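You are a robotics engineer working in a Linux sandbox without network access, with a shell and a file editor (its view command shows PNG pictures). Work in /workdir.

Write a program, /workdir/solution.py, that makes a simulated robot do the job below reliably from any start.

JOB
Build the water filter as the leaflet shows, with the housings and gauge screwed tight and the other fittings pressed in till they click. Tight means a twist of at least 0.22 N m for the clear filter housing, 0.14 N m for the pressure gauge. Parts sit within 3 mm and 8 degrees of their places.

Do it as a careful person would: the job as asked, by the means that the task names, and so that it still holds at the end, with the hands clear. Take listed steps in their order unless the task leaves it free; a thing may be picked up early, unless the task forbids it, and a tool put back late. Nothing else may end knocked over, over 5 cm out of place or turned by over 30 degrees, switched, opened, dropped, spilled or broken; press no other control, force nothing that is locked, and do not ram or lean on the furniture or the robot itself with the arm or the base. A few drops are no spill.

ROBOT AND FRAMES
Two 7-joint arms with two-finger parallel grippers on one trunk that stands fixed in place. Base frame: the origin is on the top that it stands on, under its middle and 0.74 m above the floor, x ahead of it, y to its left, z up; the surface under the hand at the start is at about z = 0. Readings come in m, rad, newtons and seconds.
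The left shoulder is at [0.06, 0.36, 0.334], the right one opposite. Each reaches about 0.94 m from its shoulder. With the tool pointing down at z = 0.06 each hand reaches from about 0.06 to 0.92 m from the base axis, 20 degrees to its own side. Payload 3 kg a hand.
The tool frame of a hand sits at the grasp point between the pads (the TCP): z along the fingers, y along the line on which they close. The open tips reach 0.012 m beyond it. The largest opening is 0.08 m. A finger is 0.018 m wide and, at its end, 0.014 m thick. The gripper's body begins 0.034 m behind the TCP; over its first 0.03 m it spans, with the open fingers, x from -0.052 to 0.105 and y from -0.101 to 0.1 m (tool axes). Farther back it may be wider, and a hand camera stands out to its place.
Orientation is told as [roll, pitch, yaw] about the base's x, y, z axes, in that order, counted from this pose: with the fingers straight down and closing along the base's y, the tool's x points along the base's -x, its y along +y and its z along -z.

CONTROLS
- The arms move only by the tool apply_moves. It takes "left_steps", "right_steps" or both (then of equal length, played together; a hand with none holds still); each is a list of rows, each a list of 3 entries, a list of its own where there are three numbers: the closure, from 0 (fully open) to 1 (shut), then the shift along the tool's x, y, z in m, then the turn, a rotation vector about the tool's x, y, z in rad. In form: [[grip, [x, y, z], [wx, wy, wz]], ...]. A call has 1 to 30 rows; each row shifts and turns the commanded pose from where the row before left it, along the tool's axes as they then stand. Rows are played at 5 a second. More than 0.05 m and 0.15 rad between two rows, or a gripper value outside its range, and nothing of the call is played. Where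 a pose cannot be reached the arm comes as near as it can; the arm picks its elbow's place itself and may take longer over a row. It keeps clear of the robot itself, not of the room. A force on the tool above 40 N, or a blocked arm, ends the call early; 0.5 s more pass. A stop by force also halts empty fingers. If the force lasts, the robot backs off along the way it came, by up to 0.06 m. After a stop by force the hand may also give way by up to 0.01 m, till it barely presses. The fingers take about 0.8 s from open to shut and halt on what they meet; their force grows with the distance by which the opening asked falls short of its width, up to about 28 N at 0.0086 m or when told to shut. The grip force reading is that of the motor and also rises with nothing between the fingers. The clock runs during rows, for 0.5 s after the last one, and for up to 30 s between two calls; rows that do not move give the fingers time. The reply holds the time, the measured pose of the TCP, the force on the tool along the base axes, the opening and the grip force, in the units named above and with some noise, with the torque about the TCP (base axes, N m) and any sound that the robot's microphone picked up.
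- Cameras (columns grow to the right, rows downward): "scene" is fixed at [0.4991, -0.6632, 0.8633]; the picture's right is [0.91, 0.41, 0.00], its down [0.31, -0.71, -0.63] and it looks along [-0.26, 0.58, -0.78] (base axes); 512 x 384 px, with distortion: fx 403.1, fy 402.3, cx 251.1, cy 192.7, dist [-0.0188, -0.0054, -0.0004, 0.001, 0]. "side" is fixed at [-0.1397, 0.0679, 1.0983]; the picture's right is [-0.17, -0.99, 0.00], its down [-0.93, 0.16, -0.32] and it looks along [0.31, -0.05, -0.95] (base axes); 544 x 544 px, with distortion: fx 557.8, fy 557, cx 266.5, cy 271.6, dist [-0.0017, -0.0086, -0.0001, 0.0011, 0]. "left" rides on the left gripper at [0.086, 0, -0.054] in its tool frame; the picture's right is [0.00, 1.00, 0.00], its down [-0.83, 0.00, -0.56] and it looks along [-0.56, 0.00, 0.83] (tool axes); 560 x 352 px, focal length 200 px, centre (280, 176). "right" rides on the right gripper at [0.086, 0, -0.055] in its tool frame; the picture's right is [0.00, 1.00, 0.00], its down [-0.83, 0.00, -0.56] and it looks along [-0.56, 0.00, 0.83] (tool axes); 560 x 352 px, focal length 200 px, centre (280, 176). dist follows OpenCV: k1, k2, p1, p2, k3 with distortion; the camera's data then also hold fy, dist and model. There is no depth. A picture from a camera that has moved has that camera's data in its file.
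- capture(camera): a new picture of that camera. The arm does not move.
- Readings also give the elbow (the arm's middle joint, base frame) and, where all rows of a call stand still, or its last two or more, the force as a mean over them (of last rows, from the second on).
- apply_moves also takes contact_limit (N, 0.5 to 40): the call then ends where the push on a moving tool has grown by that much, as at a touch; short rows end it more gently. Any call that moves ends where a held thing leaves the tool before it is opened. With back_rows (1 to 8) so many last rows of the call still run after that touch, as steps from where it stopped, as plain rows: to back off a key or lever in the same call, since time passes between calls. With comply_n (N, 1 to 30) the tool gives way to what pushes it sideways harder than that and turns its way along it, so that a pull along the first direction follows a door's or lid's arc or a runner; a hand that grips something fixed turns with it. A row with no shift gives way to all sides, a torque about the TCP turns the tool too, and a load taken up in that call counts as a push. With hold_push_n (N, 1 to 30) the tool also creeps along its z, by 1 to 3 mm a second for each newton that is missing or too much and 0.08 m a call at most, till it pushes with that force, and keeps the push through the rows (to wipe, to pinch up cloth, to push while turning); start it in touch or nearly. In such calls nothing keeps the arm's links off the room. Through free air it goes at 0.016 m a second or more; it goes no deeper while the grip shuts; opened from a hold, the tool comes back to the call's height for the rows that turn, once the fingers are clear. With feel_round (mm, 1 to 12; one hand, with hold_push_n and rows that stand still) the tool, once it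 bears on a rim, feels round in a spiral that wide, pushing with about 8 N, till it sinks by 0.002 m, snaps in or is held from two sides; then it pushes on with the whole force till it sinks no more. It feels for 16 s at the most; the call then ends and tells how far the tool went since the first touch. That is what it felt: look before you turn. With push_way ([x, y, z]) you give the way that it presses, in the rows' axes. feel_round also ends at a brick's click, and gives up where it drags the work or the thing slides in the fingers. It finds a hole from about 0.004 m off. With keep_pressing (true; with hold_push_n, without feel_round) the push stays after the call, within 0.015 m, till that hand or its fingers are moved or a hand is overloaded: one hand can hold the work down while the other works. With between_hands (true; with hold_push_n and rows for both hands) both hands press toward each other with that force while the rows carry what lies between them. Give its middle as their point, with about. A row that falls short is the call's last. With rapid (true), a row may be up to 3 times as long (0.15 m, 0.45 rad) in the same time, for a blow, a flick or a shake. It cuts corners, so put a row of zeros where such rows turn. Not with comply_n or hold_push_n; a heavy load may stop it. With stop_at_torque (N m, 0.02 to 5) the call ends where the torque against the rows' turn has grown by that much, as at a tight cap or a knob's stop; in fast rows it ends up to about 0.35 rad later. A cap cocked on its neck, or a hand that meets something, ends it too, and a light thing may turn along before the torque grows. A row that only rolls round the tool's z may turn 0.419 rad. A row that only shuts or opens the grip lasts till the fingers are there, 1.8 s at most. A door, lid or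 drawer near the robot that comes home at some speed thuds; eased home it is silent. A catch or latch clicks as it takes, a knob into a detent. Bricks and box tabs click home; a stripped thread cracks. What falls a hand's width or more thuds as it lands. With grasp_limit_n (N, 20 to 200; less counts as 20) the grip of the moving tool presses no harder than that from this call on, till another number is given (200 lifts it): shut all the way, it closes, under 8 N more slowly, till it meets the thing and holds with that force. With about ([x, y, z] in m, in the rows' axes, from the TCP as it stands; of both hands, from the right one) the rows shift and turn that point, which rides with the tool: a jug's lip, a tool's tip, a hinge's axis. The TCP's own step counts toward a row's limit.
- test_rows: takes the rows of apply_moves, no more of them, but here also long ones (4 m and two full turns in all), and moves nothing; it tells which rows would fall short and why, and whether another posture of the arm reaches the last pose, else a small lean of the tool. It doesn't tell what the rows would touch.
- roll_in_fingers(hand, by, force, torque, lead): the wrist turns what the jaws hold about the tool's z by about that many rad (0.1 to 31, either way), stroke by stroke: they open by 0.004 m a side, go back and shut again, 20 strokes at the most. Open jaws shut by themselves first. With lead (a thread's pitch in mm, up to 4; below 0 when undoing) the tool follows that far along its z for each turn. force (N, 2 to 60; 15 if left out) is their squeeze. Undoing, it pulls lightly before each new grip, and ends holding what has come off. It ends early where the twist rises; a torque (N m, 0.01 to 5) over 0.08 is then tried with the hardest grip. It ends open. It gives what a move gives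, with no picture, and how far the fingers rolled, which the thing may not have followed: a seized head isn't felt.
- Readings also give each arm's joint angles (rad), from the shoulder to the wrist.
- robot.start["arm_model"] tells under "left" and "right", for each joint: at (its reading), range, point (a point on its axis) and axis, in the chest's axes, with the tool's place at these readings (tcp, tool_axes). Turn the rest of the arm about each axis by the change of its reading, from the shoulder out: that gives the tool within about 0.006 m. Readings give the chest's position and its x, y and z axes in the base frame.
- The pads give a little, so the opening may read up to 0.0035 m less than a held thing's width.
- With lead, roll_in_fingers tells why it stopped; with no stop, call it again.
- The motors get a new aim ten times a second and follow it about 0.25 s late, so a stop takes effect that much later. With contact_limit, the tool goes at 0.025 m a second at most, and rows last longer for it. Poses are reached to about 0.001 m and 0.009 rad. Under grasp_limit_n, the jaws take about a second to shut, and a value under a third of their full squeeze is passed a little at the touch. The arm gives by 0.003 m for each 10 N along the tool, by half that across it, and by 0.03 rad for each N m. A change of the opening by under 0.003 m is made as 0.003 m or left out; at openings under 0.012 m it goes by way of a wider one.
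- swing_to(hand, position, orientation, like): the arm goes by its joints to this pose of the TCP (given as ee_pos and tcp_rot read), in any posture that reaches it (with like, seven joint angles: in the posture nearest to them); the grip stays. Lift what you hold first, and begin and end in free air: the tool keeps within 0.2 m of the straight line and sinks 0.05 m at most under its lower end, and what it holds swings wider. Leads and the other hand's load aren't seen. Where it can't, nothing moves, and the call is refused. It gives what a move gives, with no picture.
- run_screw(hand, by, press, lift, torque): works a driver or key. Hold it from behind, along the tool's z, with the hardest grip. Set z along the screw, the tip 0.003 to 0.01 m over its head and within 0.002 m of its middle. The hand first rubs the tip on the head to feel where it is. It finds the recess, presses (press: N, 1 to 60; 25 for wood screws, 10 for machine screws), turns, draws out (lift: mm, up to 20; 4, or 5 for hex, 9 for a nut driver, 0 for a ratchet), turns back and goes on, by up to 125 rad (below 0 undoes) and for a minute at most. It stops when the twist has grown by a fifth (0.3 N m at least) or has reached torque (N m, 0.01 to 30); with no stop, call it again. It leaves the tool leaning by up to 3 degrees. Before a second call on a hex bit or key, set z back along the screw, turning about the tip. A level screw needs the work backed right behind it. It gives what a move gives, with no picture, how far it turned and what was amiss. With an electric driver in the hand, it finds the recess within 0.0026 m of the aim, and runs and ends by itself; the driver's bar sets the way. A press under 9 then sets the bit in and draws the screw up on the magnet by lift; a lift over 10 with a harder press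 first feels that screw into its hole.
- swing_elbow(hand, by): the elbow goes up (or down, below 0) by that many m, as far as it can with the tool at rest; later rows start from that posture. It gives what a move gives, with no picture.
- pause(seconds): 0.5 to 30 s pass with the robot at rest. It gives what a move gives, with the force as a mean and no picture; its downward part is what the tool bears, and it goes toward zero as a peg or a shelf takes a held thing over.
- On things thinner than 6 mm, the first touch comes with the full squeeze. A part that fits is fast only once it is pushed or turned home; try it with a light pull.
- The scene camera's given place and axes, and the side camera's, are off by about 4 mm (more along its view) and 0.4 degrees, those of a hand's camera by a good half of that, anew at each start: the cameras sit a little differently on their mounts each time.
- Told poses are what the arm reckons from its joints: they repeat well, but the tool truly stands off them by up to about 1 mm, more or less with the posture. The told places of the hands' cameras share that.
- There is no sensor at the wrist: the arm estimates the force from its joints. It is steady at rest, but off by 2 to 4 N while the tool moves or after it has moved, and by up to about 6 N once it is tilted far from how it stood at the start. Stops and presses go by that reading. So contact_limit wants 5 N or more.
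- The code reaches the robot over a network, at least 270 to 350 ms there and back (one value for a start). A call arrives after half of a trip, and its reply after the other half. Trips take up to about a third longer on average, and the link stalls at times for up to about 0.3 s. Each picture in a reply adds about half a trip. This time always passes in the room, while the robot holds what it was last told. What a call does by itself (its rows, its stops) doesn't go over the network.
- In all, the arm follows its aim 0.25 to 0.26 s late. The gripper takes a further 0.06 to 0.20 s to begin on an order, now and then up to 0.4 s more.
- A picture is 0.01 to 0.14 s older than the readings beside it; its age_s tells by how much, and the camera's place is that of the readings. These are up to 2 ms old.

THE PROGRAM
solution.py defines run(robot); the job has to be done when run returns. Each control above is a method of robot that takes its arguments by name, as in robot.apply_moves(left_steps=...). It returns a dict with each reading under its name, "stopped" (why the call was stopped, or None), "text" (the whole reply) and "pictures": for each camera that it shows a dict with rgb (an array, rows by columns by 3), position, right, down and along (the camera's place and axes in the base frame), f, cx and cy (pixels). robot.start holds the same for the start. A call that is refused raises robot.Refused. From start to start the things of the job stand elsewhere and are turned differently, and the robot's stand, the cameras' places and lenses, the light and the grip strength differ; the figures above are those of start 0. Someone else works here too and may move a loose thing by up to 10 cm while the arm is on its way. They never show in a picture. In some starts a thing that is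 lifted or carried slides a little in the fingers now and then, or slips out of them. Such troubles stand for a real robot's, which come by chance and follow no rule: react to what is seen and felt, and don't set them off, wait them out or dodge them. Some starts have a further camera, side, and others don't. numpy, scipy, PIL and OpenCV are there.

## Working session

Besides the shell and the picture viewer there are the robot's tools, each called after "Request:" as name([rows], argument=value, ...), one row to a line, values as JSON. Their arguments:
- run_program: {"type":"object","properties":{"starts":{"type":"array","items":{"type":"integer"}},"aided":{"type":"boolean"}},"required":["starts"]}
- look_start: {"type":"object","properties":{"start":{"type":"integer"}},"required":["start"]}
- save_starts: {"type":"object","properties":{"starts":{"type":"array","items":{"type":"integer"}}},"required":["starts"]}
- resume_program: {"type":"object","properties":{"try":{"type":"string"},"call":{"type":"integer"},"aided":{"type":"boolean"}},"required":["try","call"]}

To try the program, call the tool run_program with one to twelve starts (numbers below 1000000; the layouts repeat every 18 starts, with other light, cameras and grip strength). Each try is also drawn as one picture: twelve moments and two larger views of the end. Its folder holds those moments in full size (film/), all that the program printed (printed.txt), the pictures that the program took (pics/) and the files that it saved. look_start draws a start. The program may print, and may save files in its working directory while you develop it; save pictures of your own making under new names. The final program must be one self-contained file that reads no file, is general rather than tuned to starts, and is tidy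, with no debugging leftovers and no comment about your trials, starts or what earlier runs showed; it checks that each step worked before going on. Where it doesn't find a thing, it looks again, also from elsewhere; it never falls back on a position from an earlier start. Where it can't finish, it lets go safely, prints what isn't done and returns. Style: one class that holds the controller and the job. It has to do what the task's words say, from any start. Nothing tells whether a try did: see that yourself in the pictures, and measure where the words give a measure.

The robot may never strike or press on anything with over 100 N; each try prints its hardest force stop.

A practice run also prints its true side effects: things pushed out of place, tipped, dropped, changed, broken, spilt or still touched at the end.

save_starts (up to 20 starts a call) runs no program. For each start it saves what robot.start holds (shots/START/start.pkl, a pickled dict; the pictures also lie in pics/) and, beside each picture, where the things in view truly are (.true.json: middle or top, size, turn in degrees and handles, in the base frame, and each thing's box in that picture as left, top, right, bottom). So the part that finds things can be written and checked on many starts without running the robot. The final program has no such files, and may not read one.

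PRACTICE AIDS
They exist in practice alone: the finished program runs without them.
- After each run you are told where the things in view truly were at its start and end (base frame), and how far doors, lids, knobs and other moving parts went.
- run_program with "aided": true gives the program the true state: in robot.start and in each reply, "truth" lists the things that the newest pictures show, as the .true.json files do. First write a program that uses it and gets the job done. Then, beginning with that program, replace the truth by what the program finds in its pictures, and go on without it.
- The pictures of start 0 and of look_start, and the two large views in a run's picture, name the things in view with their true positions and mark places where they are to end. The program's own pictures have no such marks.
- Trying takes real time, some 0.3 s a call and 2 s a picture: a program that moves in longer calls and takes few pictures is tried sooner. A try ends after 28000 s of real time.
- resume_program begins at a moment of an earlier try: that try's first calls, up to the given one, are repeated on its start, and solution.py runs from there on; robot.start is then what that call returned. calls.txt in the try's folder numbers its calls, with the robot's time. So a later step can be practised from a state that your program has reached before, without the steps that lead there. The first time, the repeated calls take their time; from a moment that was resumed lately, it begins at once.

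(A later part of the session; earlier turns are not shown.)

```bash
cd /workdir && wc -l src/* && ls tools && ls
```

```text
   262 src/10_geometry.py
   101 src/20_models.py
    93 src/30_vision.py
    81 src/32_colour.py
   339 src/34_search.py
    96 src/36_track.py
   115 src/40_arm.py
   378 src/42_plan.py
   131 src/44_ways.py
   709 src/60_builder.py
    74 src/90_dev.py
  2379 total
_a.py
b.sh
bad.sh
basic.py
build.sh
callset.py
crop.py
data.py
ed.py
exp.py
exp_drop.py
fits.py
held.py
heldset.py
l.sh
lib.py
m_all.py
m_base.py
m_cal.py
m_pad.py
m_parts.py
m_spout.py
measure.py
mont.py
par.sh
pics.py
replay.py
rings.py
s.sh
scores.py
seatmap.py
show.py
snap.py
t.py
t_cal.py
t_drop.py
t_find.py
t_held.py
t_held.sh
t_ik.py
t_nudge.py
t_pairs.py
t_pairs.sh
t_plan.py
t_probe.py
t_snap.py
t_track.py
top.py
trackset.py
truths.py
why.py
__pycache__
pics
runs
shots
solution.py
src
start0
tools
view
```

```bash
cd /workdir && cat src/60_builder.py
```

```text
# ---------------------------------------------------------------- the job

# Heights on the base, in mm, at which a part enters its place, at which the hand leaves it, and at which it ends.
HEIGHTS = {"ring": (55, 55, 34), **{colour: (56, 37, 37) for colour in COLLARS}, "housing": (129, 45.4, 38),
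           "elbow": (47.7, 35.7, 35.7), "gauge": (45.5, 40, 36.3), "stopper": (45.5, 35, 35),
           "knob": (52.5, 40.5, 40.5), "spout": (53.5, 35.5, 35.5)}
LEAFLET_ORDER = ([("ring", place) for place in COLLARS.values()] + list(COLLARS.items())
                 + [("housing", place) for place in COLLARS.values()] + list(PORTS.items()))
PUSH_FITS = ("elbow", "stopper", "knob", "spout")
TIGHT_TWIST = {"housing": 0.22, "gauge": 0.14}
PROOF_TURN = {"housing": 0.04, "gauge": 0.055}
THREAD_RUN = 3 * 2 * math.pi
GREY_BOARD_PARTS = ("housing", "ring", "stopper", "elbow")
SEARCH_ORDER = ("blue board", "grey board", "leaflet", *["housing"] * 3, *["ring"] * 3, "green", "black", "cream",
                "stopper", "knob", "gauge", "elbow", "spout")
# Eye, heading and dip of the left camera for the first look round; the right one mirrors them.
SURVEY = (((0.30, 0.02, 0.31), -20, 80), ((0.30, 0.12, 0.29), -90, 70), ((0.33, 0.20, 0.33), 0, 85),
          ((0.29, 0.34, 0.33), 0, 80), ((0.42, 0.47, 0.33), 0, 85), ((0.40, 0.52, 0.33), -80, 75))
TABLE = ((0.12, -0.6), (0.66, 0.62))
TABLE_SPOTS = [np.array([x, y, 0.03]) for x in (0.22, 0.46) for y in (-0.5, -0.25, 0, 0.25, 0.5)]
ARM_STIFFNESS = 3000
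THINNEST = 0.0008
PECKS = [0.75 * MM * math.sqrt(k + 1) * level(2.4 * k) for k in range(1, 21)]


def closure_for(opening):
    return round(float(np.clip(1 - opening / 0.08, 0, 1)), 3)


class FilterBuilder:
    """Builds the water filter. Whatever goes amiss raises a RuntimeError, and the step is planned anew."""

    def __init__(self, robot):
        self.robot, self.state, self.clicks, self.tries_in_hand = robot, robot.start, 0, 0
        self.dice = np.random.default_rng(0)
        chest = frame(self.state["chest position"], np.transpose(self.state["chest axes"]))
        self.arms = [Record(name=name, side=side, chain=make_chain(self.state["arm_model"][name], chest), failures=[],
                            mount=Record(error=np.eye(4), doubt=8), closure=0.0, stance=None, part=None, jammed=False)
                     for name, side in (("left", 1), ("right", -1))]
        for arm, other in (self.arms, self.arms[::-1]):
            arm.aim, arm.other, arm.idle_twin = self.tool(arm), other, arm_thing(other.chain, PARKED)
        self.things, self.missing, self.found_last = [make_thing("robot", np.eye(4))], [], None
        self.base, self.walls = None, make_thing("walls", frame((0.63, 0.63, 0)))
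        self.steps = [Record(kind=kind, place=place, part=None, run=0.0, stops=0, done=False)
                      for kind, place in LEAFLET_ORDER]

    # ........................................................... readings

    def read(self, arm, name):
        return np.array(self.state[f"{arm.name}_{name}"], float)

    def tool(self, arm):
        return frame(self.read(arm, "ee_pos"), Rotation.from_euler("xyz", self.read(arm, "tcp_rot")).as_matrix() @ DOWN)

    def bearing(self, arm):
        return self.read(arm, "contact_force")[2]

    def note(self, arm, reply, may_stop=False):
        """Takes in the reply to a move and keeps the commanded pose in step. Tells whether the move was stopped."""
        before, self.state = self.tool(arm), reply
        heard = [line for line in reply["text"].splitlines() if line.startswith("heard")]
        self.clicks += any("snap" in line or "click" in line for line in heard)
        tool, short = self.tool(arm), "out of reach" in reply["text"]
        arm.jammed = short and not arm.jammed
        if reply["stopped"] or short:
            arm.aim = tool
        elif pose_gap(before, tool)[0] > 0.02 and length(self.read(arm, "contact_force")) < 6:
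            arm.aim = halfway(arm.aim, tool)
        if arm.part and self.read(arm, "opening") < 0.15 * arm.grip.width:
            part, arm.part = arm.part, None
            part.pose = frame(tool[:3, 3] * (1, 1, 0))
            self.missing.append(part)
            raise RuntimeError(f"the {part.kind} slipped out of the fingers")
        if short or reply["stopped"] and not may_stop:
            raise self.failure(arm, "the arm did not get through")
        return bool(reply["stopped"])

    def failure(self, arm, why):
        """The error to raise where a stance has not worked; later plans avoid that stance."""
        arm.failures += [arm.stance.tool] if arm.stance else []
        return RuntimeError(why)

    # ............................................................. motion

    def play(self, arm, poses, **options):
        """Moves through poses and openings of the fingers, one a row. Tells whether one of the options stopped it."""
        for first in range(0, len(poses), 30):
            rows = []
            for pose in poses[first:first + 30]:
                if np.ndim(pose) == 0:
                    arm.closure, pose = closure_for(pose), arm.aim
                change = inverse(arm.aim) @ pose
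                shift, spin = change[:3, 3].round(4), turn_vector(change).round(3)
                arm.aim = arm.aim @ frame(shift, turn(spin))
                rows.append([arm.closure, shift.tolist(), spin.tolist()])
            reply = self.robot.apply_moves(**{f"{arm.name}_steps": rows}, **options)
            if self.note(arm, reply, may_stop=bool(set(options) - {"rapid"})):
                return True
        return False

    def glide(self, arm, goal, step=0.045, **options):
        return self.play(arm, between(arm.aim, goal, step), **options)

    def lower(self, arm, goal, height, left=np.inf):
        """Comes straight down to the goal from a height, unless it is stopped twice with as much left. Gives that."""
        top = shifted(goal, height * Z)
        clear = shifted(arm.aim, max(0, top[2, 3] - arm.aim[2, 3]) * Z)
        poses = between(arm.aim, clear) + between(clear, top) + between(top, goal, 0.003 if height < 0.04 else 0.004)
        while self.play(arm, poses, contact_limit=8) and arm.aim[2, 3] - goal[2, 3] < left - 0.001:
            left, poses = arm.aim[2, 3] - goal[2, 3], between(arm.aim, goal, 0.003)
            if left < 0.001:
                break
        return self.tool(arm)[2, 3] - goal[2, 3]

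    def relax(self, arm):
        """Takes the push off whatever the hand bears on."""
        if self.bearing(arm) > 7:
            self.glide(arm, shifted(arm.aim, (self.bearing(arm) - 2) / ARM_STIFFNESS * Z))

    def set_fingers(self, arm, opening):
        if closure_for(opening) != arm.closure or self.read(arm, "opening") < opening - 0.003:
            self.play(arm, [opening])
        return float(self.read(arm, "opening"))

    def swing(self, arm, rung):
        """Goes by the joints to a pose and posture, or by rows along the same way."""
        start = self.read(arm, "joint angles")
        if length(start - rung.posture) > 0.2:
            try:
                reply = self.robot.swing_to(hand=arm.name, position=rung.tool[:3, 3].tolist(),
                                            orientation=roll_pitch_yaw(rung.tool[:3, :3] @ DOWN),
                                            like=rung.posture.tolist())
                arm.aim = rung.tool
                return self.note(arm, reply)
            except self.robot.Refused:
                pass
        tools = [arm.aim, *joint_frames(arm.chain, joint_line(start, rung.posture, 0.08))[1:-1, 7], rung.tool]
        return self.play(arm, [pose for a, b in zip(tools, tools[1:]) for pose in between(a, b)])

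    def travel(self, stance, alone=True):
        """Takes a hand over everything to somewhere straight above a stance, with the other arm out of the way."""
        arm = stance.arm
        if alone:
            self.park(arm.other)
        if arm.closure == 1 and not arm.part:
            self.set_fingers(arm, self.read(arm, "opening") + 0.012)
        if arm.jammed:
            away = min((arm.aim[:3, 3] - each.chain.shoulder for each in self.arms), key=length)
            self.glide(arm, shifted(arm.aim, 0.015 * level(azimuth_of(away)) + 0.005 * Z))
        opening = self.read(arm, "opening") if arm.part else stance.opening
        arm.stance, points = stance, [HAND_POINTS, finger_points(opening)]
        if arm.part:
            points.append(local(arm.grip.pose, probes(arm.part.kind).hull))
        start = Record(tool=arm.aim, posture=self.read(arm, "joint angles"))
        idle = arm_thing(arm.other.chain, self.read(arm.other, "joint angles"))
        way = plan_way(self.scene(), arm.chain, start, stance, np.vstack(points), idle, self.dice)
        if way.cost == np.inf:
            raise self.failure(arm, "there is no free way for the arm")
        if way.rungs[0].tool[2, 3] > arm.aim[2, 3]:
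            self.glide(arm, way.rungs[0].tool)
        if not arm.part:
            self.set_fingers(arm, opening)
        for rung in way.rungs[1:]:
            self.swing(arm, rung)

    def park(self, arm):
        if length(self.read(arm, "joint angles") - PARKED) > 0.25:
            tool = joint_frames(arm.chain, PARKED)[0, 7]
            self.travel(Record(arm=arm, tool=tool, posture=PARKED, opening=0.08 * (1 - arm.closure)), alone=False)
            self.sink_to(arm, tool)

    def sink_to(self, arm, tool):
        """Comes down through free air to a pose, if that lies much lower. Tells whether it did."""
        higher = arm.aim[2, 3] > tool[2, 3] + 0.01
        if higher:
            self.glide(arm, tool)
        return higher

    # ............................................................. seeing

    def others(self, *things):
        return [other for other in self.things if all(other is not thing for thing in things)]

    def scene(self, *without, arms=None, thorough=False):
        things = self.others(*without) + [self.walls]
        return Record(arms=arms or [arm for arm in self.arms if not arm.part], things=things, thorough=thorough,
                      maps=relief(things + [make_thing("berth", np.eye(4))]))

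    def snapshot(self, arm):
        picture = self.robot.capture(camera=arm.name)["pictures"][arm.name]
        return picture, arm.mount, self.tool(arm), float(self.read(arm, "opening"))

    def look(self, arm):
        return read_view(*self.snapshot(arm))

    def survey(self, again):
        """Looks over the whole table with both cameras, finds how they sit on the hands, and finds the things."""
        shots = []
        for arm in self.arms:
            self.glide(arm, frame((*arm.aim[:2, 3], 0.37), DOWN))
            self.glide(arm, frame((0.38, 0.05 + 0.35 * arm.side, 0.34), DOWN))
        for arm, (eye, heading, dip) in itertools.product(self.arms, SURVEY):
            eye = np.multiply(eye, (1, arm.side, 1)) + bool(again) * self.dice.uniform(0, 0.02, 3)
            self.glide(arm, lookout(eye, heading * arm.side, dip))
            shots.append(self.snapshot(arm))
        views, mounts = [read_view(*shot) for shot in shots], [arm.mount for arm in self.arms]
        self.things, self.missing = self.things[:1], []
        base = search("base", views, (0.1, -0.3), (0.6, 0.3), self.things, self.dice)
        if not base or base.score < 0.45:
            raise RuntimeError("the base is not to be seen")
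        refine([(view, base) for view in views], (6, 5, 4, 3, 2, 2, 1.5, 1), mounts)
        refine([pad_sighting(view) for view in views], (3, 2, 1.5, 1, 1, 0.7), mounts)
        for mount in mounts:
            mount.doubt = 3
        views.clear()
        views += [read_view(*shot) for shot in shots]
        self.things.append(settle("base", base.pose[None], views, self.things, self.dice))
        left = 0.4 + table_edge(views[3:6], np.array([0.55, 0.4, 0]), Y, 0.35)
        self.walls.pose = frame((0.45 + table_edge(views[3:6], np.array([0.45, left - 0.17, 0]), X, 0.15), left, 0))
        for kind in SEARCH_ORDER:
            self.find_first(kind, views, again)
        self.base = self.things[1]

    def find_first(self, kind, views, again):
        """Finds a thing in the survey's views: a part round its own board first, then anywhere."""
        tray = "grey board" if kind in GREY_BOARD_PARTS else "blue board"
        boards = [thing.pose for thing in self.things if thing.kind == tray and kind not in FURNITURE]
        areas = [(board[:2, 3] - 0.2, board[:2, 3] + 0.2) for board in boards] + [TABLE]
        hints, best = likely_poses(kind, self.things, self.dice), Record(score=0)
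        for tries, area in zip((6, 12), areas):
            found = best.score < 0.8 and search(kind, views, *area, self.things, self.dice, hints, tries)
            best = found if found and found.score > best.score else best
        if best.score > 0.75 - 0.1 * again * (kind in FURNITURE):
            self.things.append(best)
            best.pose = best.pose if kind in FURNITURE else at_rest(kind, best.pose, self.things)
        elif kind in FURNITURE:
            raise RuntimeError(f"the {kind} is not to be seen")
        else:
            self.missing.append(best if best.score else make_thing(kind, boards[0]))

    def lose(self, thing):
        """The error to raise where a thing is not where it was; it is looked for before anything else is done."""
        self.things = self.others(thing)
        self.missing.append(thing)
        if self.step_of(thing):
            self.step_of(thing).part = None
        return RuntimeError(f"the {thing.kind} is not where it was")

    def look_round(self, place, count, dips=(56, 78)):
        """Views of a place on the table from several sides."""
        stances, views = lookouts(self.scene(), place, dips), []
        for _ in range(count * bool(stances)):
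            arm = stances[0].arm
            now = self.read(arm, "joint angles")
            best = min(stances, key=lambda stance: stance.cost + 0.5 * length(stance.posture - now))
            self.travel(best)
            self.sink_to(arm, best.tool)
            views.append(self.look(arm))
            for stance in stances:
                stance.cost += 6 * math.exp(-(length(stance.eye - best.eye) / 0.13) ** 2)
        return views

    def find_holder(self, thing, views, hints):
        """The base or a board at its old pose or near one of the hints, judged with whatever sits on it."""
        was, found = thing.pose, []
        screens = [other for other in self.things if not self.step_of(other)]
        for pose in (settle(thing.kind, np.array(hints), views, screens, self.dice).pose, was):
            self.move_to(thing, pose)
            found.append(refit(thing.kind, pose, views, leeway((0.005, 0.005, 0), 0.03 * Z), self.things, WIDE_SPREADS))
        best = max(found, key=lambda seen: seen.fit)
        return Record(pose=best.pose, score=best.fit / 0.6)

    def find_again(self, thing):
        """Looks for a thing round where it was, then farther and farther away."""
< truncated lines 277-428 >
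...      for drop in (0, left - slack + 0.003))
        if left < 0.035 and sunk.score > stuck.score + 0.08:
            return shifted(tool, (held[2, 3] - sunk.pose[2, 3]) * Z)
        for aside in PECKS:
            left = self.lower(arm, shifted(tool, aside), left + 0.003, left)
            if left < slack:
                return shifted(tool, aside)
        return tool

    def insert(self, arm, tool, depth, click):
        """Lowers the held part into its place and tells whether that worked; if not, it is drawn out again.

        A part that is to click is pressed home. Where no click is heard, a light pull shows whether it is fast.
        """
        def left():
            return self.tool(arm)[2, 3] - tool[2, 3]

        clicks, slack = self.clicks, 0.0065 if click else min(0.004, 0.55 * depth)
        if self.lower(arm, tool, depth + 0.007) > slack and depth:
            if arm.grip.pose[2, 3] > 0.055:
                tool = self.peck_for_hole(arm, tool, slack)
            if left() > slack:
                tool = self.feel_for_hole(arm, tool, 26 if click else 9)
        if click and self.clicks == clicks and left() < slack:
            self.relax(arm)
            self.glide(arm, shifted(tool, -0.013 * Z), 0.001, contact_limit=27)
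        self.relax(arm)
        if self.clicks > clicks if click else -0.005 < left() < slack or not depth:
            return True
        fast = click and left() < 0.002 and self.glide(arm, shifted(arm.aim, 0.007 * Z), 0.001, contact_limit=9)
        if not fast:
            self.glide(arm, shifted(tool, max(depth + 0.01, left() + 0.005) * Z), 0.006)
        return fast

    def put(self, stance, step):
        """Sets the held part down at a stance; if that is its seat, makes sure how it sits there."""
        arm, part = stance.arm, stance.arm.part
        holders = [thing for thing in self.things if thing.kind in ("base", *SOCKETS)]
        holder = min(holders, key=lambda thing: room_round([thing], stance.part[None, :3, 3], 0.1)[0])
        holder = holder if stance.depth or stance.final else None
        goal, click = self.line_up(stance, holder), stance.final and part.kind in PUSH_FITS
        if not self.insert(arm, goal @ arm.grip.pose, stance.depth, click):
            if holder and holder is not self.base:
                self.lose(holder)
            raise self.failure(arm, f"the {part.kind} did not go in")
        part.pose = self.seated_pose(step) if stance.final else self.tool(arm) @ inverse(arm.grip.pose)
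        if click:
            step.part, step.done = part, True
        self.let_go(arm, stance.opening)
        if part.kind == "ring" and self.set_fingers(arm, 0) > THINNEST:
            arm.part, self.things = part, self.others(part)
            raise self.failure(arm, "the ring clings to the fingers")
        if stance.final and not click:
            self.check_seat(arm, part, step)

    def set_down_here(self, arm):
        """Lowers the held part till it bears on whatever is below, and lets go."""
        self.lower(arm, shifted(arm.aim, -arm.aim[2, 3] * Z), arm.aim[2, 3])
        self.relax(arm)
        arm.part.pose = self.tool(arm) @ inverse(arm.grip.pose)
        self.let_go(arm, arm.grip.width + 0.016)

    def let_go(self, arm, opening):
        self.things.append(arm.part)
        arm.part, back = None, arm.aim @ frame(-arm.grip.back * Z)
        self.play(arm, [opening, *between(arm.aim, back, 0.014), *between(back, shifted(back, 0.04 * Z), 0.014)])

    def check_seat(self, arm, part, step):
        """Looks how a part sits in its place."""
        view = self.look(arm)
        self.track(self.base, view)
        seat, others = self.seated_pose(step), self.others(part)
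        if part.kind == "ring":
            down, hung = refit_ring(seat, [view], others)
            if abs(down.score - hung.score) < 0.2:
                down, hung = refit_ring(seat, [view] + self.look_round(seat[:3, 3], 1, (50,)), others)
            seen = hung if hung.score > down.score else down
        else:
            seen = refit(part.kind, seat, [view], leeway(0.001, 0.02), others)
        part.pose = seen.pose
        if (seen.match if part.kind == "ring" else seen.fit) < 0.45:
            raise self.lose(part)

    def come_to_poke(self, stance):
        self.travel(stance)
        self.sink_to(stance.arm, shifted(stance.tool, 0.03 * Z))

    def push_ring_down(self, ring, step):
        """Presses the high side of a ring off the top of its collar with the fingertips."""
        outward = -level(azimuth_of(ring.pose[:3, 2] * ring.pose[2, 2]))
        stance = plan_poke(self.scene(ring), self.seat(step, 2)[:3, 3] + 0.025 * (outward + Z), outward)
        if stance.cost == np.inf:
            raise RuntimeError("there is no room to press the ring down")
        arm = stance.arm
        self.come_to_poke(stance)
        tool = self.track(self.base, self.look(arm)) @ stance.tool
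        self.glide(arm, shifted(tool, 0.003 * Z))
        self.glide(arm, shifted(tool, -0.013 * Z), 0.0015, contact_limit=24)
        self.glide(arm, shifted(tool, 0.05 * Z), 0.02)
        self.check_seat(arm, ring, step)

    def nudge(self, part, limit):
        """Pushes a part a little with the fingertips to where it is easier to take, if that costs under the limit."""
        scene, rest, hull = self.scene(), self.scene(part), probes(part.kind).hull
        pushes = list(plan_pushes(scene, part))
        for push in pushes:
            moved = make_thing(part.kind, push.result)
            maps, end = relief(rest.things + [moved]), shifted(push.tool, push.result[:3, 3] - part.pose[:3, 3])
            push.cost = hardship(rest, moved) + 0.2 * (push.cost + hand_costs(maps, maps, end[None], SHUT)[0][0])
            before, after = (room_round(rest.things, carry(thing.pose, hull) + 0.004 * Z) for thing in (part, moved))
            push.cost += 100 * (after.min() < min(before.min(), 0.002) - 0.0005)
        push = min(pushes, key=lambda push: push.cost, default=Record(cost=np.inf))
        if push.cost < limit:
            arm, error = push.arm, RuntimeError(f"there is no room to push the {part.kind}")
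            self.come_to_poke(push)
            if self.lower(arm, push.tool, 0.03) < 0.002:
                self.glide(arm, shifted(arm.aim, push.shift), 0.004, contact_limit=12)
                part.pose, error = push.result, self.lose(part)
            back = shifted(arm.aim, -0.012 * unit(push.shift))
            self.play(arm, between(arm.aim, back) + between(back, shifted(back, 0.05 * Z), 0.02))
            arm.failures.append(push.tool)
            raise error

    def turned_since(self, arm, posture):
        """The angle by which the hand has turned clockwise since the arm had a posture."""
        tools = joint_frames(arm.chain, joint_line(posture, self.read(arm, "joint angles"), 0.3))[:, 7]
        return -np.sum(wrap(np.diff(np.arctan2(tools[:, 1, 1], tools[:, 0, 1]))))

    def turn_on(self, step, stroke):
        """Turns a gripped part by one stroke. If it stops on the way, lets go and gives the twist that it stood."""
        arm, axis, start = stroke.arm, step.part.pose[:3, 3], self.read(stroke.arm, "joint angles")
        lead = (HEIGHTS[step.kind][1] - HEIGHTS[step.kind][2]) * MM / THREAD_RUN
        pose, stopped = shifted(self.tool(arm), -0.001 * Z), False
        try:
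            free = min(stroke.sweep, THREAD_RUN - 0.5 - step.run)
            if free > 0.1:
                poses = helix(pose, axis, -free, lead * free, stroke.pace)
                stopped, pose = self.play(arm, poses, stop_at_torque=0.8, rapid=stroke.rapid), arm.aim
            rest = stroke.sweep - self.turned_since(arm, start)
            if rest > 0.1:
                stopped = self.play(arm, helix(pose, axis, -rest, lead * rest, 0.06), stop_at_torque=0.5)
        finally:
            step.run += self.turned_since(arm, start)
            self.move_to(step.part, step.part.pose)
        if not stopped:
            return 0
        self.play(arm, [turned(arm.aim, turn(-PROOF_TURN[step.kind] * Z), axis)] * 3)
        twist = self.read(arm, "moment")[2]
        self.set_fingers(arm, stroke.opening)
        return twist - self.read(arm, "moment")[2]

    def screw(self, step):
        """Turns a housing or the gauge down its thread, stroke by stroke, till the twist shows that it is tight."""
        part = step.part
        for thorough in (False, True):
            stroke = plan_stroke(self.scene(part, thorough=thorough), part.kind, self.seat(step, 2))
            if stroke.cost < 30:
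                break
        if stroke.cost == np.inf:
            raise RuntimeError(f"there is no room to turn the {part.kind}")
        arm, stroke.tool = stroke.arm, part.pose @ inverse(self.seat(step, 2)) @ stroke.tool
        stroke.rapid, stroke.pace = (True, 0.3) if stroke.tool[2, 2] < -0.99 else (False, 0.135)
        self.approach(part, stroke)
        start = self.read(arm, "joint angles")
        for _ in range(3 + int((max(THREAD_RUN - step.run, 0) + 3) / stroke.sweep)):
            self.close_on(part, stroke)
            if self.turn_on(step, stroke) > TIGHT_TWIST[part.kind] + 0.15:
                step.stops += 1
                step.done = step.run > 0.95 * THREAD_RUN or step.stops == 3
                break
            sink = arm.aim[2, 3] - (part.pose @ stroke.grip.pose)[2, 3]
            lifted = shifted(arm.aim, 0.003 * Z)
            back = helix(lifted, part.pose[:3, 3], self.turned_since(arm, start), sink, stroke.pace)
            self.play(arm, [stroke.opening, lifted, *back, *[shifted(back[-1], -0.003 * Z)] * 2, 0], rapid=stroke.rapid)
        if not step.done:
            self.lose(part)
            raise self.failure(arm, f"the {part.kind} does not get tight at the end of its thread")

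    # ............................................................ the job

    def plan(self, part, goal, depth, detour, thorough):
        for arm in self.arms:
            if arm.part is part:
                held = {(arm.name, HELD): Record(arm=arm, grip=arm.grip, number=HELD, cost=0)}
                return plan_move(self.scene(arms=[arm], thorough=thorough), part, goal, depth, detour + 3, held)
        return plan_move(self.scene(part, thorough=thorough), part, goal, depth, detour)

    def clearing_move(self, part):
        """The move that puts aside the neighbour which is most in the hand's way at a part, if one is."""
        def ease(*without):
            return hardship(self.scene(part, *without, thorough=True), part)

        near = [thing for thing in self.loose_parts(*HOLDS) if 0 < length(middle_of(thing) - middle_of(part)) < 0.25]
        worst = min(near, key=ease, default=None)
        return self.plan(worst, None, 0, 0, False) if worst and ease(worst) < ease() - 8 else Record(cost=np.inf)

    def choose_move(self, step, detour):
        """The easiest next move of a fitting part toward a step's seat, or failing that to somewhere else."""
        seat, depth = self.seat(step, 1), (HEIGHTS[step.kind][0] - HEIGHTS[step.kind][1]) * MM
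        held = [arm.part for arm in self.arms if arm.part]
        goals = [(seat, False, 12), (seat, True, np.inf)] + [(shifted(seat, 0.005 * Z), True, np.inf)] * (not depth)
        for goal, thorough, enough in goals * (self.tries_in_hand < 6) + [(None, True, np.inf)]:
            best = min((self.plan(part, goal if part.kind == step.kind else None, depth, detour, thorough)
                        for part in held or self.loose_parts(step.kind)), key=lambda move: move.cost)
            if best.cost < enough:
                break
        if not held and (best.cost == np.inf or best.take.cost > 25):
            if best.part is not self.found_last:
                raise self.lose(best.part)
            clearing = self.clearing_move(best.part)
            if clearing.cost < 20:
                return clearing
            self.nudge(best.part, best.cost)
        if held and (best.cost == np.inf or self.tries_in_hand > 8):
            self.set_down_here(next(arm for arm in self.arms if arm.part))
            raise self.lose(held[0])
        if best.cost == np.inf:
            raise LookupError(f"there is no way to get the {step.kind} to its place")
        return best

    def advance(self, step, attempt):
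        """Does the next thing that a step needs."""
        if not self.base:
            self.survey(attempt)
        while self.missing:
            self.find_again(self.missing[0])
        middle = carry(self.seat(step, 2), SHAPES[step.kind].middle)
        part = min(self.loose_parts(step.kind), key=lambda part: length(middle_of(part) - middle), default=None)
        off = middle_of(part) - middle if part else np.ones(3)
        thread = (HEIGHTS[step.kind][1] - HEIGHTS[step.kind][2]) * MM * (step.kind in TIGHT_TWIST)
        if step.part:
            self.screw(step)
        elif length(off - np.clip(off[2], 0, thread) * Z) < 0.003 and step.kind not in PUSH_FITS:
            if thread and abs(off[2] - thread * (1 - step.run / THREAD_RUN)) > 0.0025:
                step.run = THREAD_RUN * np.clip(0.85 - off[2] / thread, 0, 0.85)
            step.part, step.done, part.pose = part, not thread, self.seated_pose(step)
        elif length(off[:2]) < 0.007 and step.kind == "ring":
            self.push_ring_down(part, step)
        else:
            self.tries_in_hand = self.tries_in_hand + 1 if any(arm.part for arm in self.arms) else 0
            step.run, move = 0.0, self.choose_move(step, 2 + 2 * attempt)
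            if not move.take.arm.part:
                self.take(move.part, move.take)
            self.put(move.put, step)

    def complete(self, step):
        hitch = None
        for attempt in range(30):
            try:
                self.advance(step, attempt)
            except (RuntimeError, self.robot.Refused) as error:
                hitch = error
            if step.done:
                return
        raise LookupError(hitch or f"the {step.kind} does not get to its place")

    def stand_clear(self, arm):
        """Sets down whatever a hand still holds and takes the arm away."""
        for attempt in range(4):
            try:
                if arm.part:
                    move = self.plan(arm.part, None, 0, 0, True)
                    if move.cost < np.inf and attempt < 2:
                        self.put(move.put, None)
                    else:
                        self.set_down_here(arm)
                return self.park(arm)
            except (RuntimeError, self.robot.Refused) as error:
                print(f"The {arm.name} arm is not clear yet: {error}.")

    def run(self):
        try:
            for step in self.steps:
                self.complete(step)
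        except LookupError as reason:
            print(f"Not done: {', '.join(step.kind for step in self.steps if not step.done)} ({reason}).")
        for arm in self.arms:
            self.stand_clear(arm)


def run(robot):
    FilterBuilder(robot).run()
```

```bash
cd /workdir && sed -n 275,432p src/60_builder.py
```

```text
    def find_again(self, thing):
        """Looks for a thing round where it was, then farther and farther away."""
        was, views = np.append(middle_of(thing)[:2], 0.03), []
        for place in [was] + sorted(TABLE_SPOTS, key=lambda spot: length(spot - was)):
            views += self.look_round(place, 3 if place is was else 2)
            moves = self.dice.normal(0, (0.07, 0.07, 0.3), (300, 3)) * self.dice.random((300, 1))
            hints = [shifted(turned(thing.pose, turn(spin * Z), was), (x, y, 0)) for x, y, spin in [(0, 0, 0), *moves]]
            if thing.kind in FURNITURE:
                found = views and self.find_holder(thing, views, hints)
            else:
                found = views and search(thing.kind, views, place - 0.2, place + 0.2, self.things, self.dice, hints)
            if found and found.score > 0.72:
                self.missing, self.found_last = [other for other in self.missing if other is not thing], thing
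                self.things.append(thing)
                self.move_to(thing, found.pose)
                self.check_neighbours(views[-3:], thing, middle_of(thing))
                return
        raise LookupError(f"the {thing.kind} is nowhere to be seen")

    def check_neighbours(self, views, target, place):
        """Makes sure that the loose parts round a place still are where they were, as far as they can be seen."""
        gone = []
        for thing in self.others(target):
            if thing.kind in HOLDS and not self.step_of(thing) and length((middle_of(thing) - place)[:2]) < 0.2:
                screens = self.others(thing) + [arm.part for arm in self.arms if arm.part]
                hull = carry(thing.pose, probes(thing.kind).hull)
                clear = [view for view in views if in_sight(view, hull, screens).mean() > 0.7]
                if clear and refit(thing.kind, thing.pose, clear, leeway(0.002, 0.03), screens, (2, 1)).score < 0.4:
                    seen = refit_near(thing.kind, thing.pose, clear, RESTING_PLAY, screens)
                    self.move_to(thing, seen.pose)
                    gone += [self.lose(thing)] if seen.score < 0.7 else []
        if gone:
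            raise gone[0]

    # ........................................................ bookkeeping

    def step_of(self, part):
        return next((step for step in self.steps if step.part is part), None)

    def loose_parts(self, *kinds):
        return [thing for thing in self.things if thing.kind in kinds and not self.step_of(thing)]

    def seat(self, step, stage):
        """The pose of a step's part as it enters (0), as the hand leaves it (1) or at its end (2), or in between."""
        height = np.interp(stage, (0, 1, 2), HEIGHTS[step.kind])
        return self.base.pose @ frame(np.array([*step.place, height]) * MM, turn((step.kind == "elbow") * math.pi * Z))

    def seated_pose(self, step):
        return self.seat(step, 1 + step.run / THREAD_RUN if step.kind in TIGHT_TWIST else 2)

    def move_to(self, thing, pose):
        """Notes a thing's new pose; the parts that sit on the base go with it."""
        thing.pose = pose if thing.kind in FURNITURE else at_rest(thing.kind, pose, self.things)
        for step in self.steps:
            if step.part:
                step.part.pose = self.seated_pose(step)

    def track(self, thing, view):
        """Fits the base, or a board's sockets, to a close view. Gives the motion by which its pose was put right."""
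        kind = f"{thing.kind} sockets" if thing.kind in SOCKETS else thing.kind
        screens = self.others(thing) + [arm.part for arm in self.arms if arm.part]
        flat = frame(thing.pose[:3, 3] * (1, 1, 0), thing.pose[:3, :3])
        play = leeway((0.003, 0.003, 0.0005), (0.02 if thing is self.base else 0.003) * Z)
        seen = refit_near(kind, flat, [view], play, screens, WIDE_SPREADS)
        if seen.shown < 135 if thing is self.base else seen.shown < 40 or 0.25 < seen.fit < 0.6:
            return np.eye(4)
        if seen.fit < 0.4:
            raise self.lose(thing)
        change = seen.pose @ inverse(thing.pose)
        self.move_to(thing, seen.pose)
        return change

    # ........................................................... handling

    def approach(self, part, stance):
        """Brings the open fingers down round a part, as the camera shows it on the way. Gives the tool's goal."""
        arm, offset = stance.arm, inverse(part.pose) @ stance.tool
        self.travel(stance)
        views = [self.look(arm)]
        self.check_neighbours(views, part, middle_of(part))
        top = carry(part.pose, probes(part.kind).hull)[:, 2].max()
        hover = top + 0.012 - carry(stance.tool, FINGER_POINTS)[:, 2].min()
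        for closer in (True, False):
            if self.step_of(part):
                self.track(self.base, views[-1])
            seen = refit_near(part.kind, part.pose, views, RESTING_PLAY, self.others(part))
            if seen.score < (0.5 if part is self.found_last or self.step_of(part) else 0.75):
                raise self.lose(part)
            self.move_to(part, seen.pose)
            tool = part.pose @ offset
            if np.any(np.greater(pose_gap(tool, stance.tool), (0.007, 0.15))):
                raise RuntimeError(f"the {part.kind} has moved a little")
            if not (closer and self.sink_to(arm, shifted(tool, hover * Z))):
                break
            views.append(self.look(arm))
        if self.lower(arm, tool, arm.aim[2, 3] - tool[2, 3] - 0.003) > 0.003:
            self.glide(arm, shifted(tool, hover * Z))
            self.lose(part)
            raise self.failure(arm, f"the fingers met something beside the {part.kind}")
        self.relax(arm)
        return tool

    def close_on(self, part, stance):
        width = self.set_fingers(stance.arm, 0)
        if not max(stance.grip.width - 0.005, THINNEST) < width < stance.grip.width + 0.003:
            self.set_fingers(stance.arm, stance.opening)
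            self.lose(part)
            raise self.failure(stance.arm, f"the fingers did not get the {part.kind}")

    def take(self, part, stance):
        arm = stance.arm
        tool = self.approach(part, stance)
        self.close_on(part, stance)
        miss = local(tool, self.read(arm, "ee_pos")) * (1, 0, 1)
        pose, steady = stance.grip.pose @ frame(miss), abs(part.pose[2, 2]) > 0.9999 and part.kind != "ring"
        arm.grip = Record(**vars(stance.grip), first=pose, down=-tool[2, :3], wobble=0.01 if steady else 0.03)
        arm.part, arm.grip.pose, self.things = part, pose, self.others(part)
        self.glide(arm, shifted(arm.aim, 0.024 * Z), 0.008)

    def line_up(self, stance, holder):
        """Holds the part just over where it goes, as the camera shows both. Gives the part's pose there."""
        arm, part, goal = stance.arm, stance.arm.part, stance.part
        self.travel(stance)
        for closer in (True, False):
            view = self.look(arm)
            part.pose = refit_held(part.kind, arm.grip, view, self.dice).pose
            arm.grip.pose = inverse(part.pose) @ view.tool
            if holder:
                goal = self.track(holder, view) @ goal
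            if closer:
                self.check_neighbours([view], part, goal[:3, 3])
            tool = goal @ arm.grip.pose
            if np.any(np.greater(pose_gap(tool, stance.tool), (0.008, 0.1))):
                raise RuntimeError(f"the {part.kind} needs another stance")
            if not (closer and self.sink_to(arm, shifted(tool, (stance.depth + 0.014) * Z))):
                break
        return goal

    def feel_for_hole(self, arm, tool, force):
        """Lets a short part slide round on the rim till it sinks in. Gives the tool's goal below that place."""
        self.relax(arm)
        self.play(arm, [arm.aim] * 5, hold_push_n=force, feel_round=4, push_way=(-arm.aim[2, :3]).tolist())
        arm.aim = shifted(self.tool(arm), -max(0, self.bearing(arm) - 3) / ARM_STIFFNESS * Z)
        return frame((*arm.aim[:2, 3], tool[2, 3]), tool[:3, :3])

    def peck_for_hole(self, arm, tool, slack):
        """Tries places round about with a long part, lifting it in between. Gives the tool's goal where it sinks in.

        First a look tells whether the part is in already and has only slid down in the fingers.
        """
        view, kind = self.look(arm), arm.part.kind
        held, left = view.tool @ inverse(arm.grip.pose), view.tool[2, 3] - tool[2, 3]
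        stuck, sunk = (refit(kind, shifted(held, -drop * Z), [view], leeway(0.001, 0.02), self.things)
                       for drop in (0, left - slack + 0.003))
        if left < 0.035 and sunk.score > stuck.score + 0.08:
            return shifted(tool, (held[2, 3] - sunk.pose[2, 3]) * Z)
        for aside in PECKS:
            left = self.lower(arm, shifted(tool, aside), left + 0.003, left)
```

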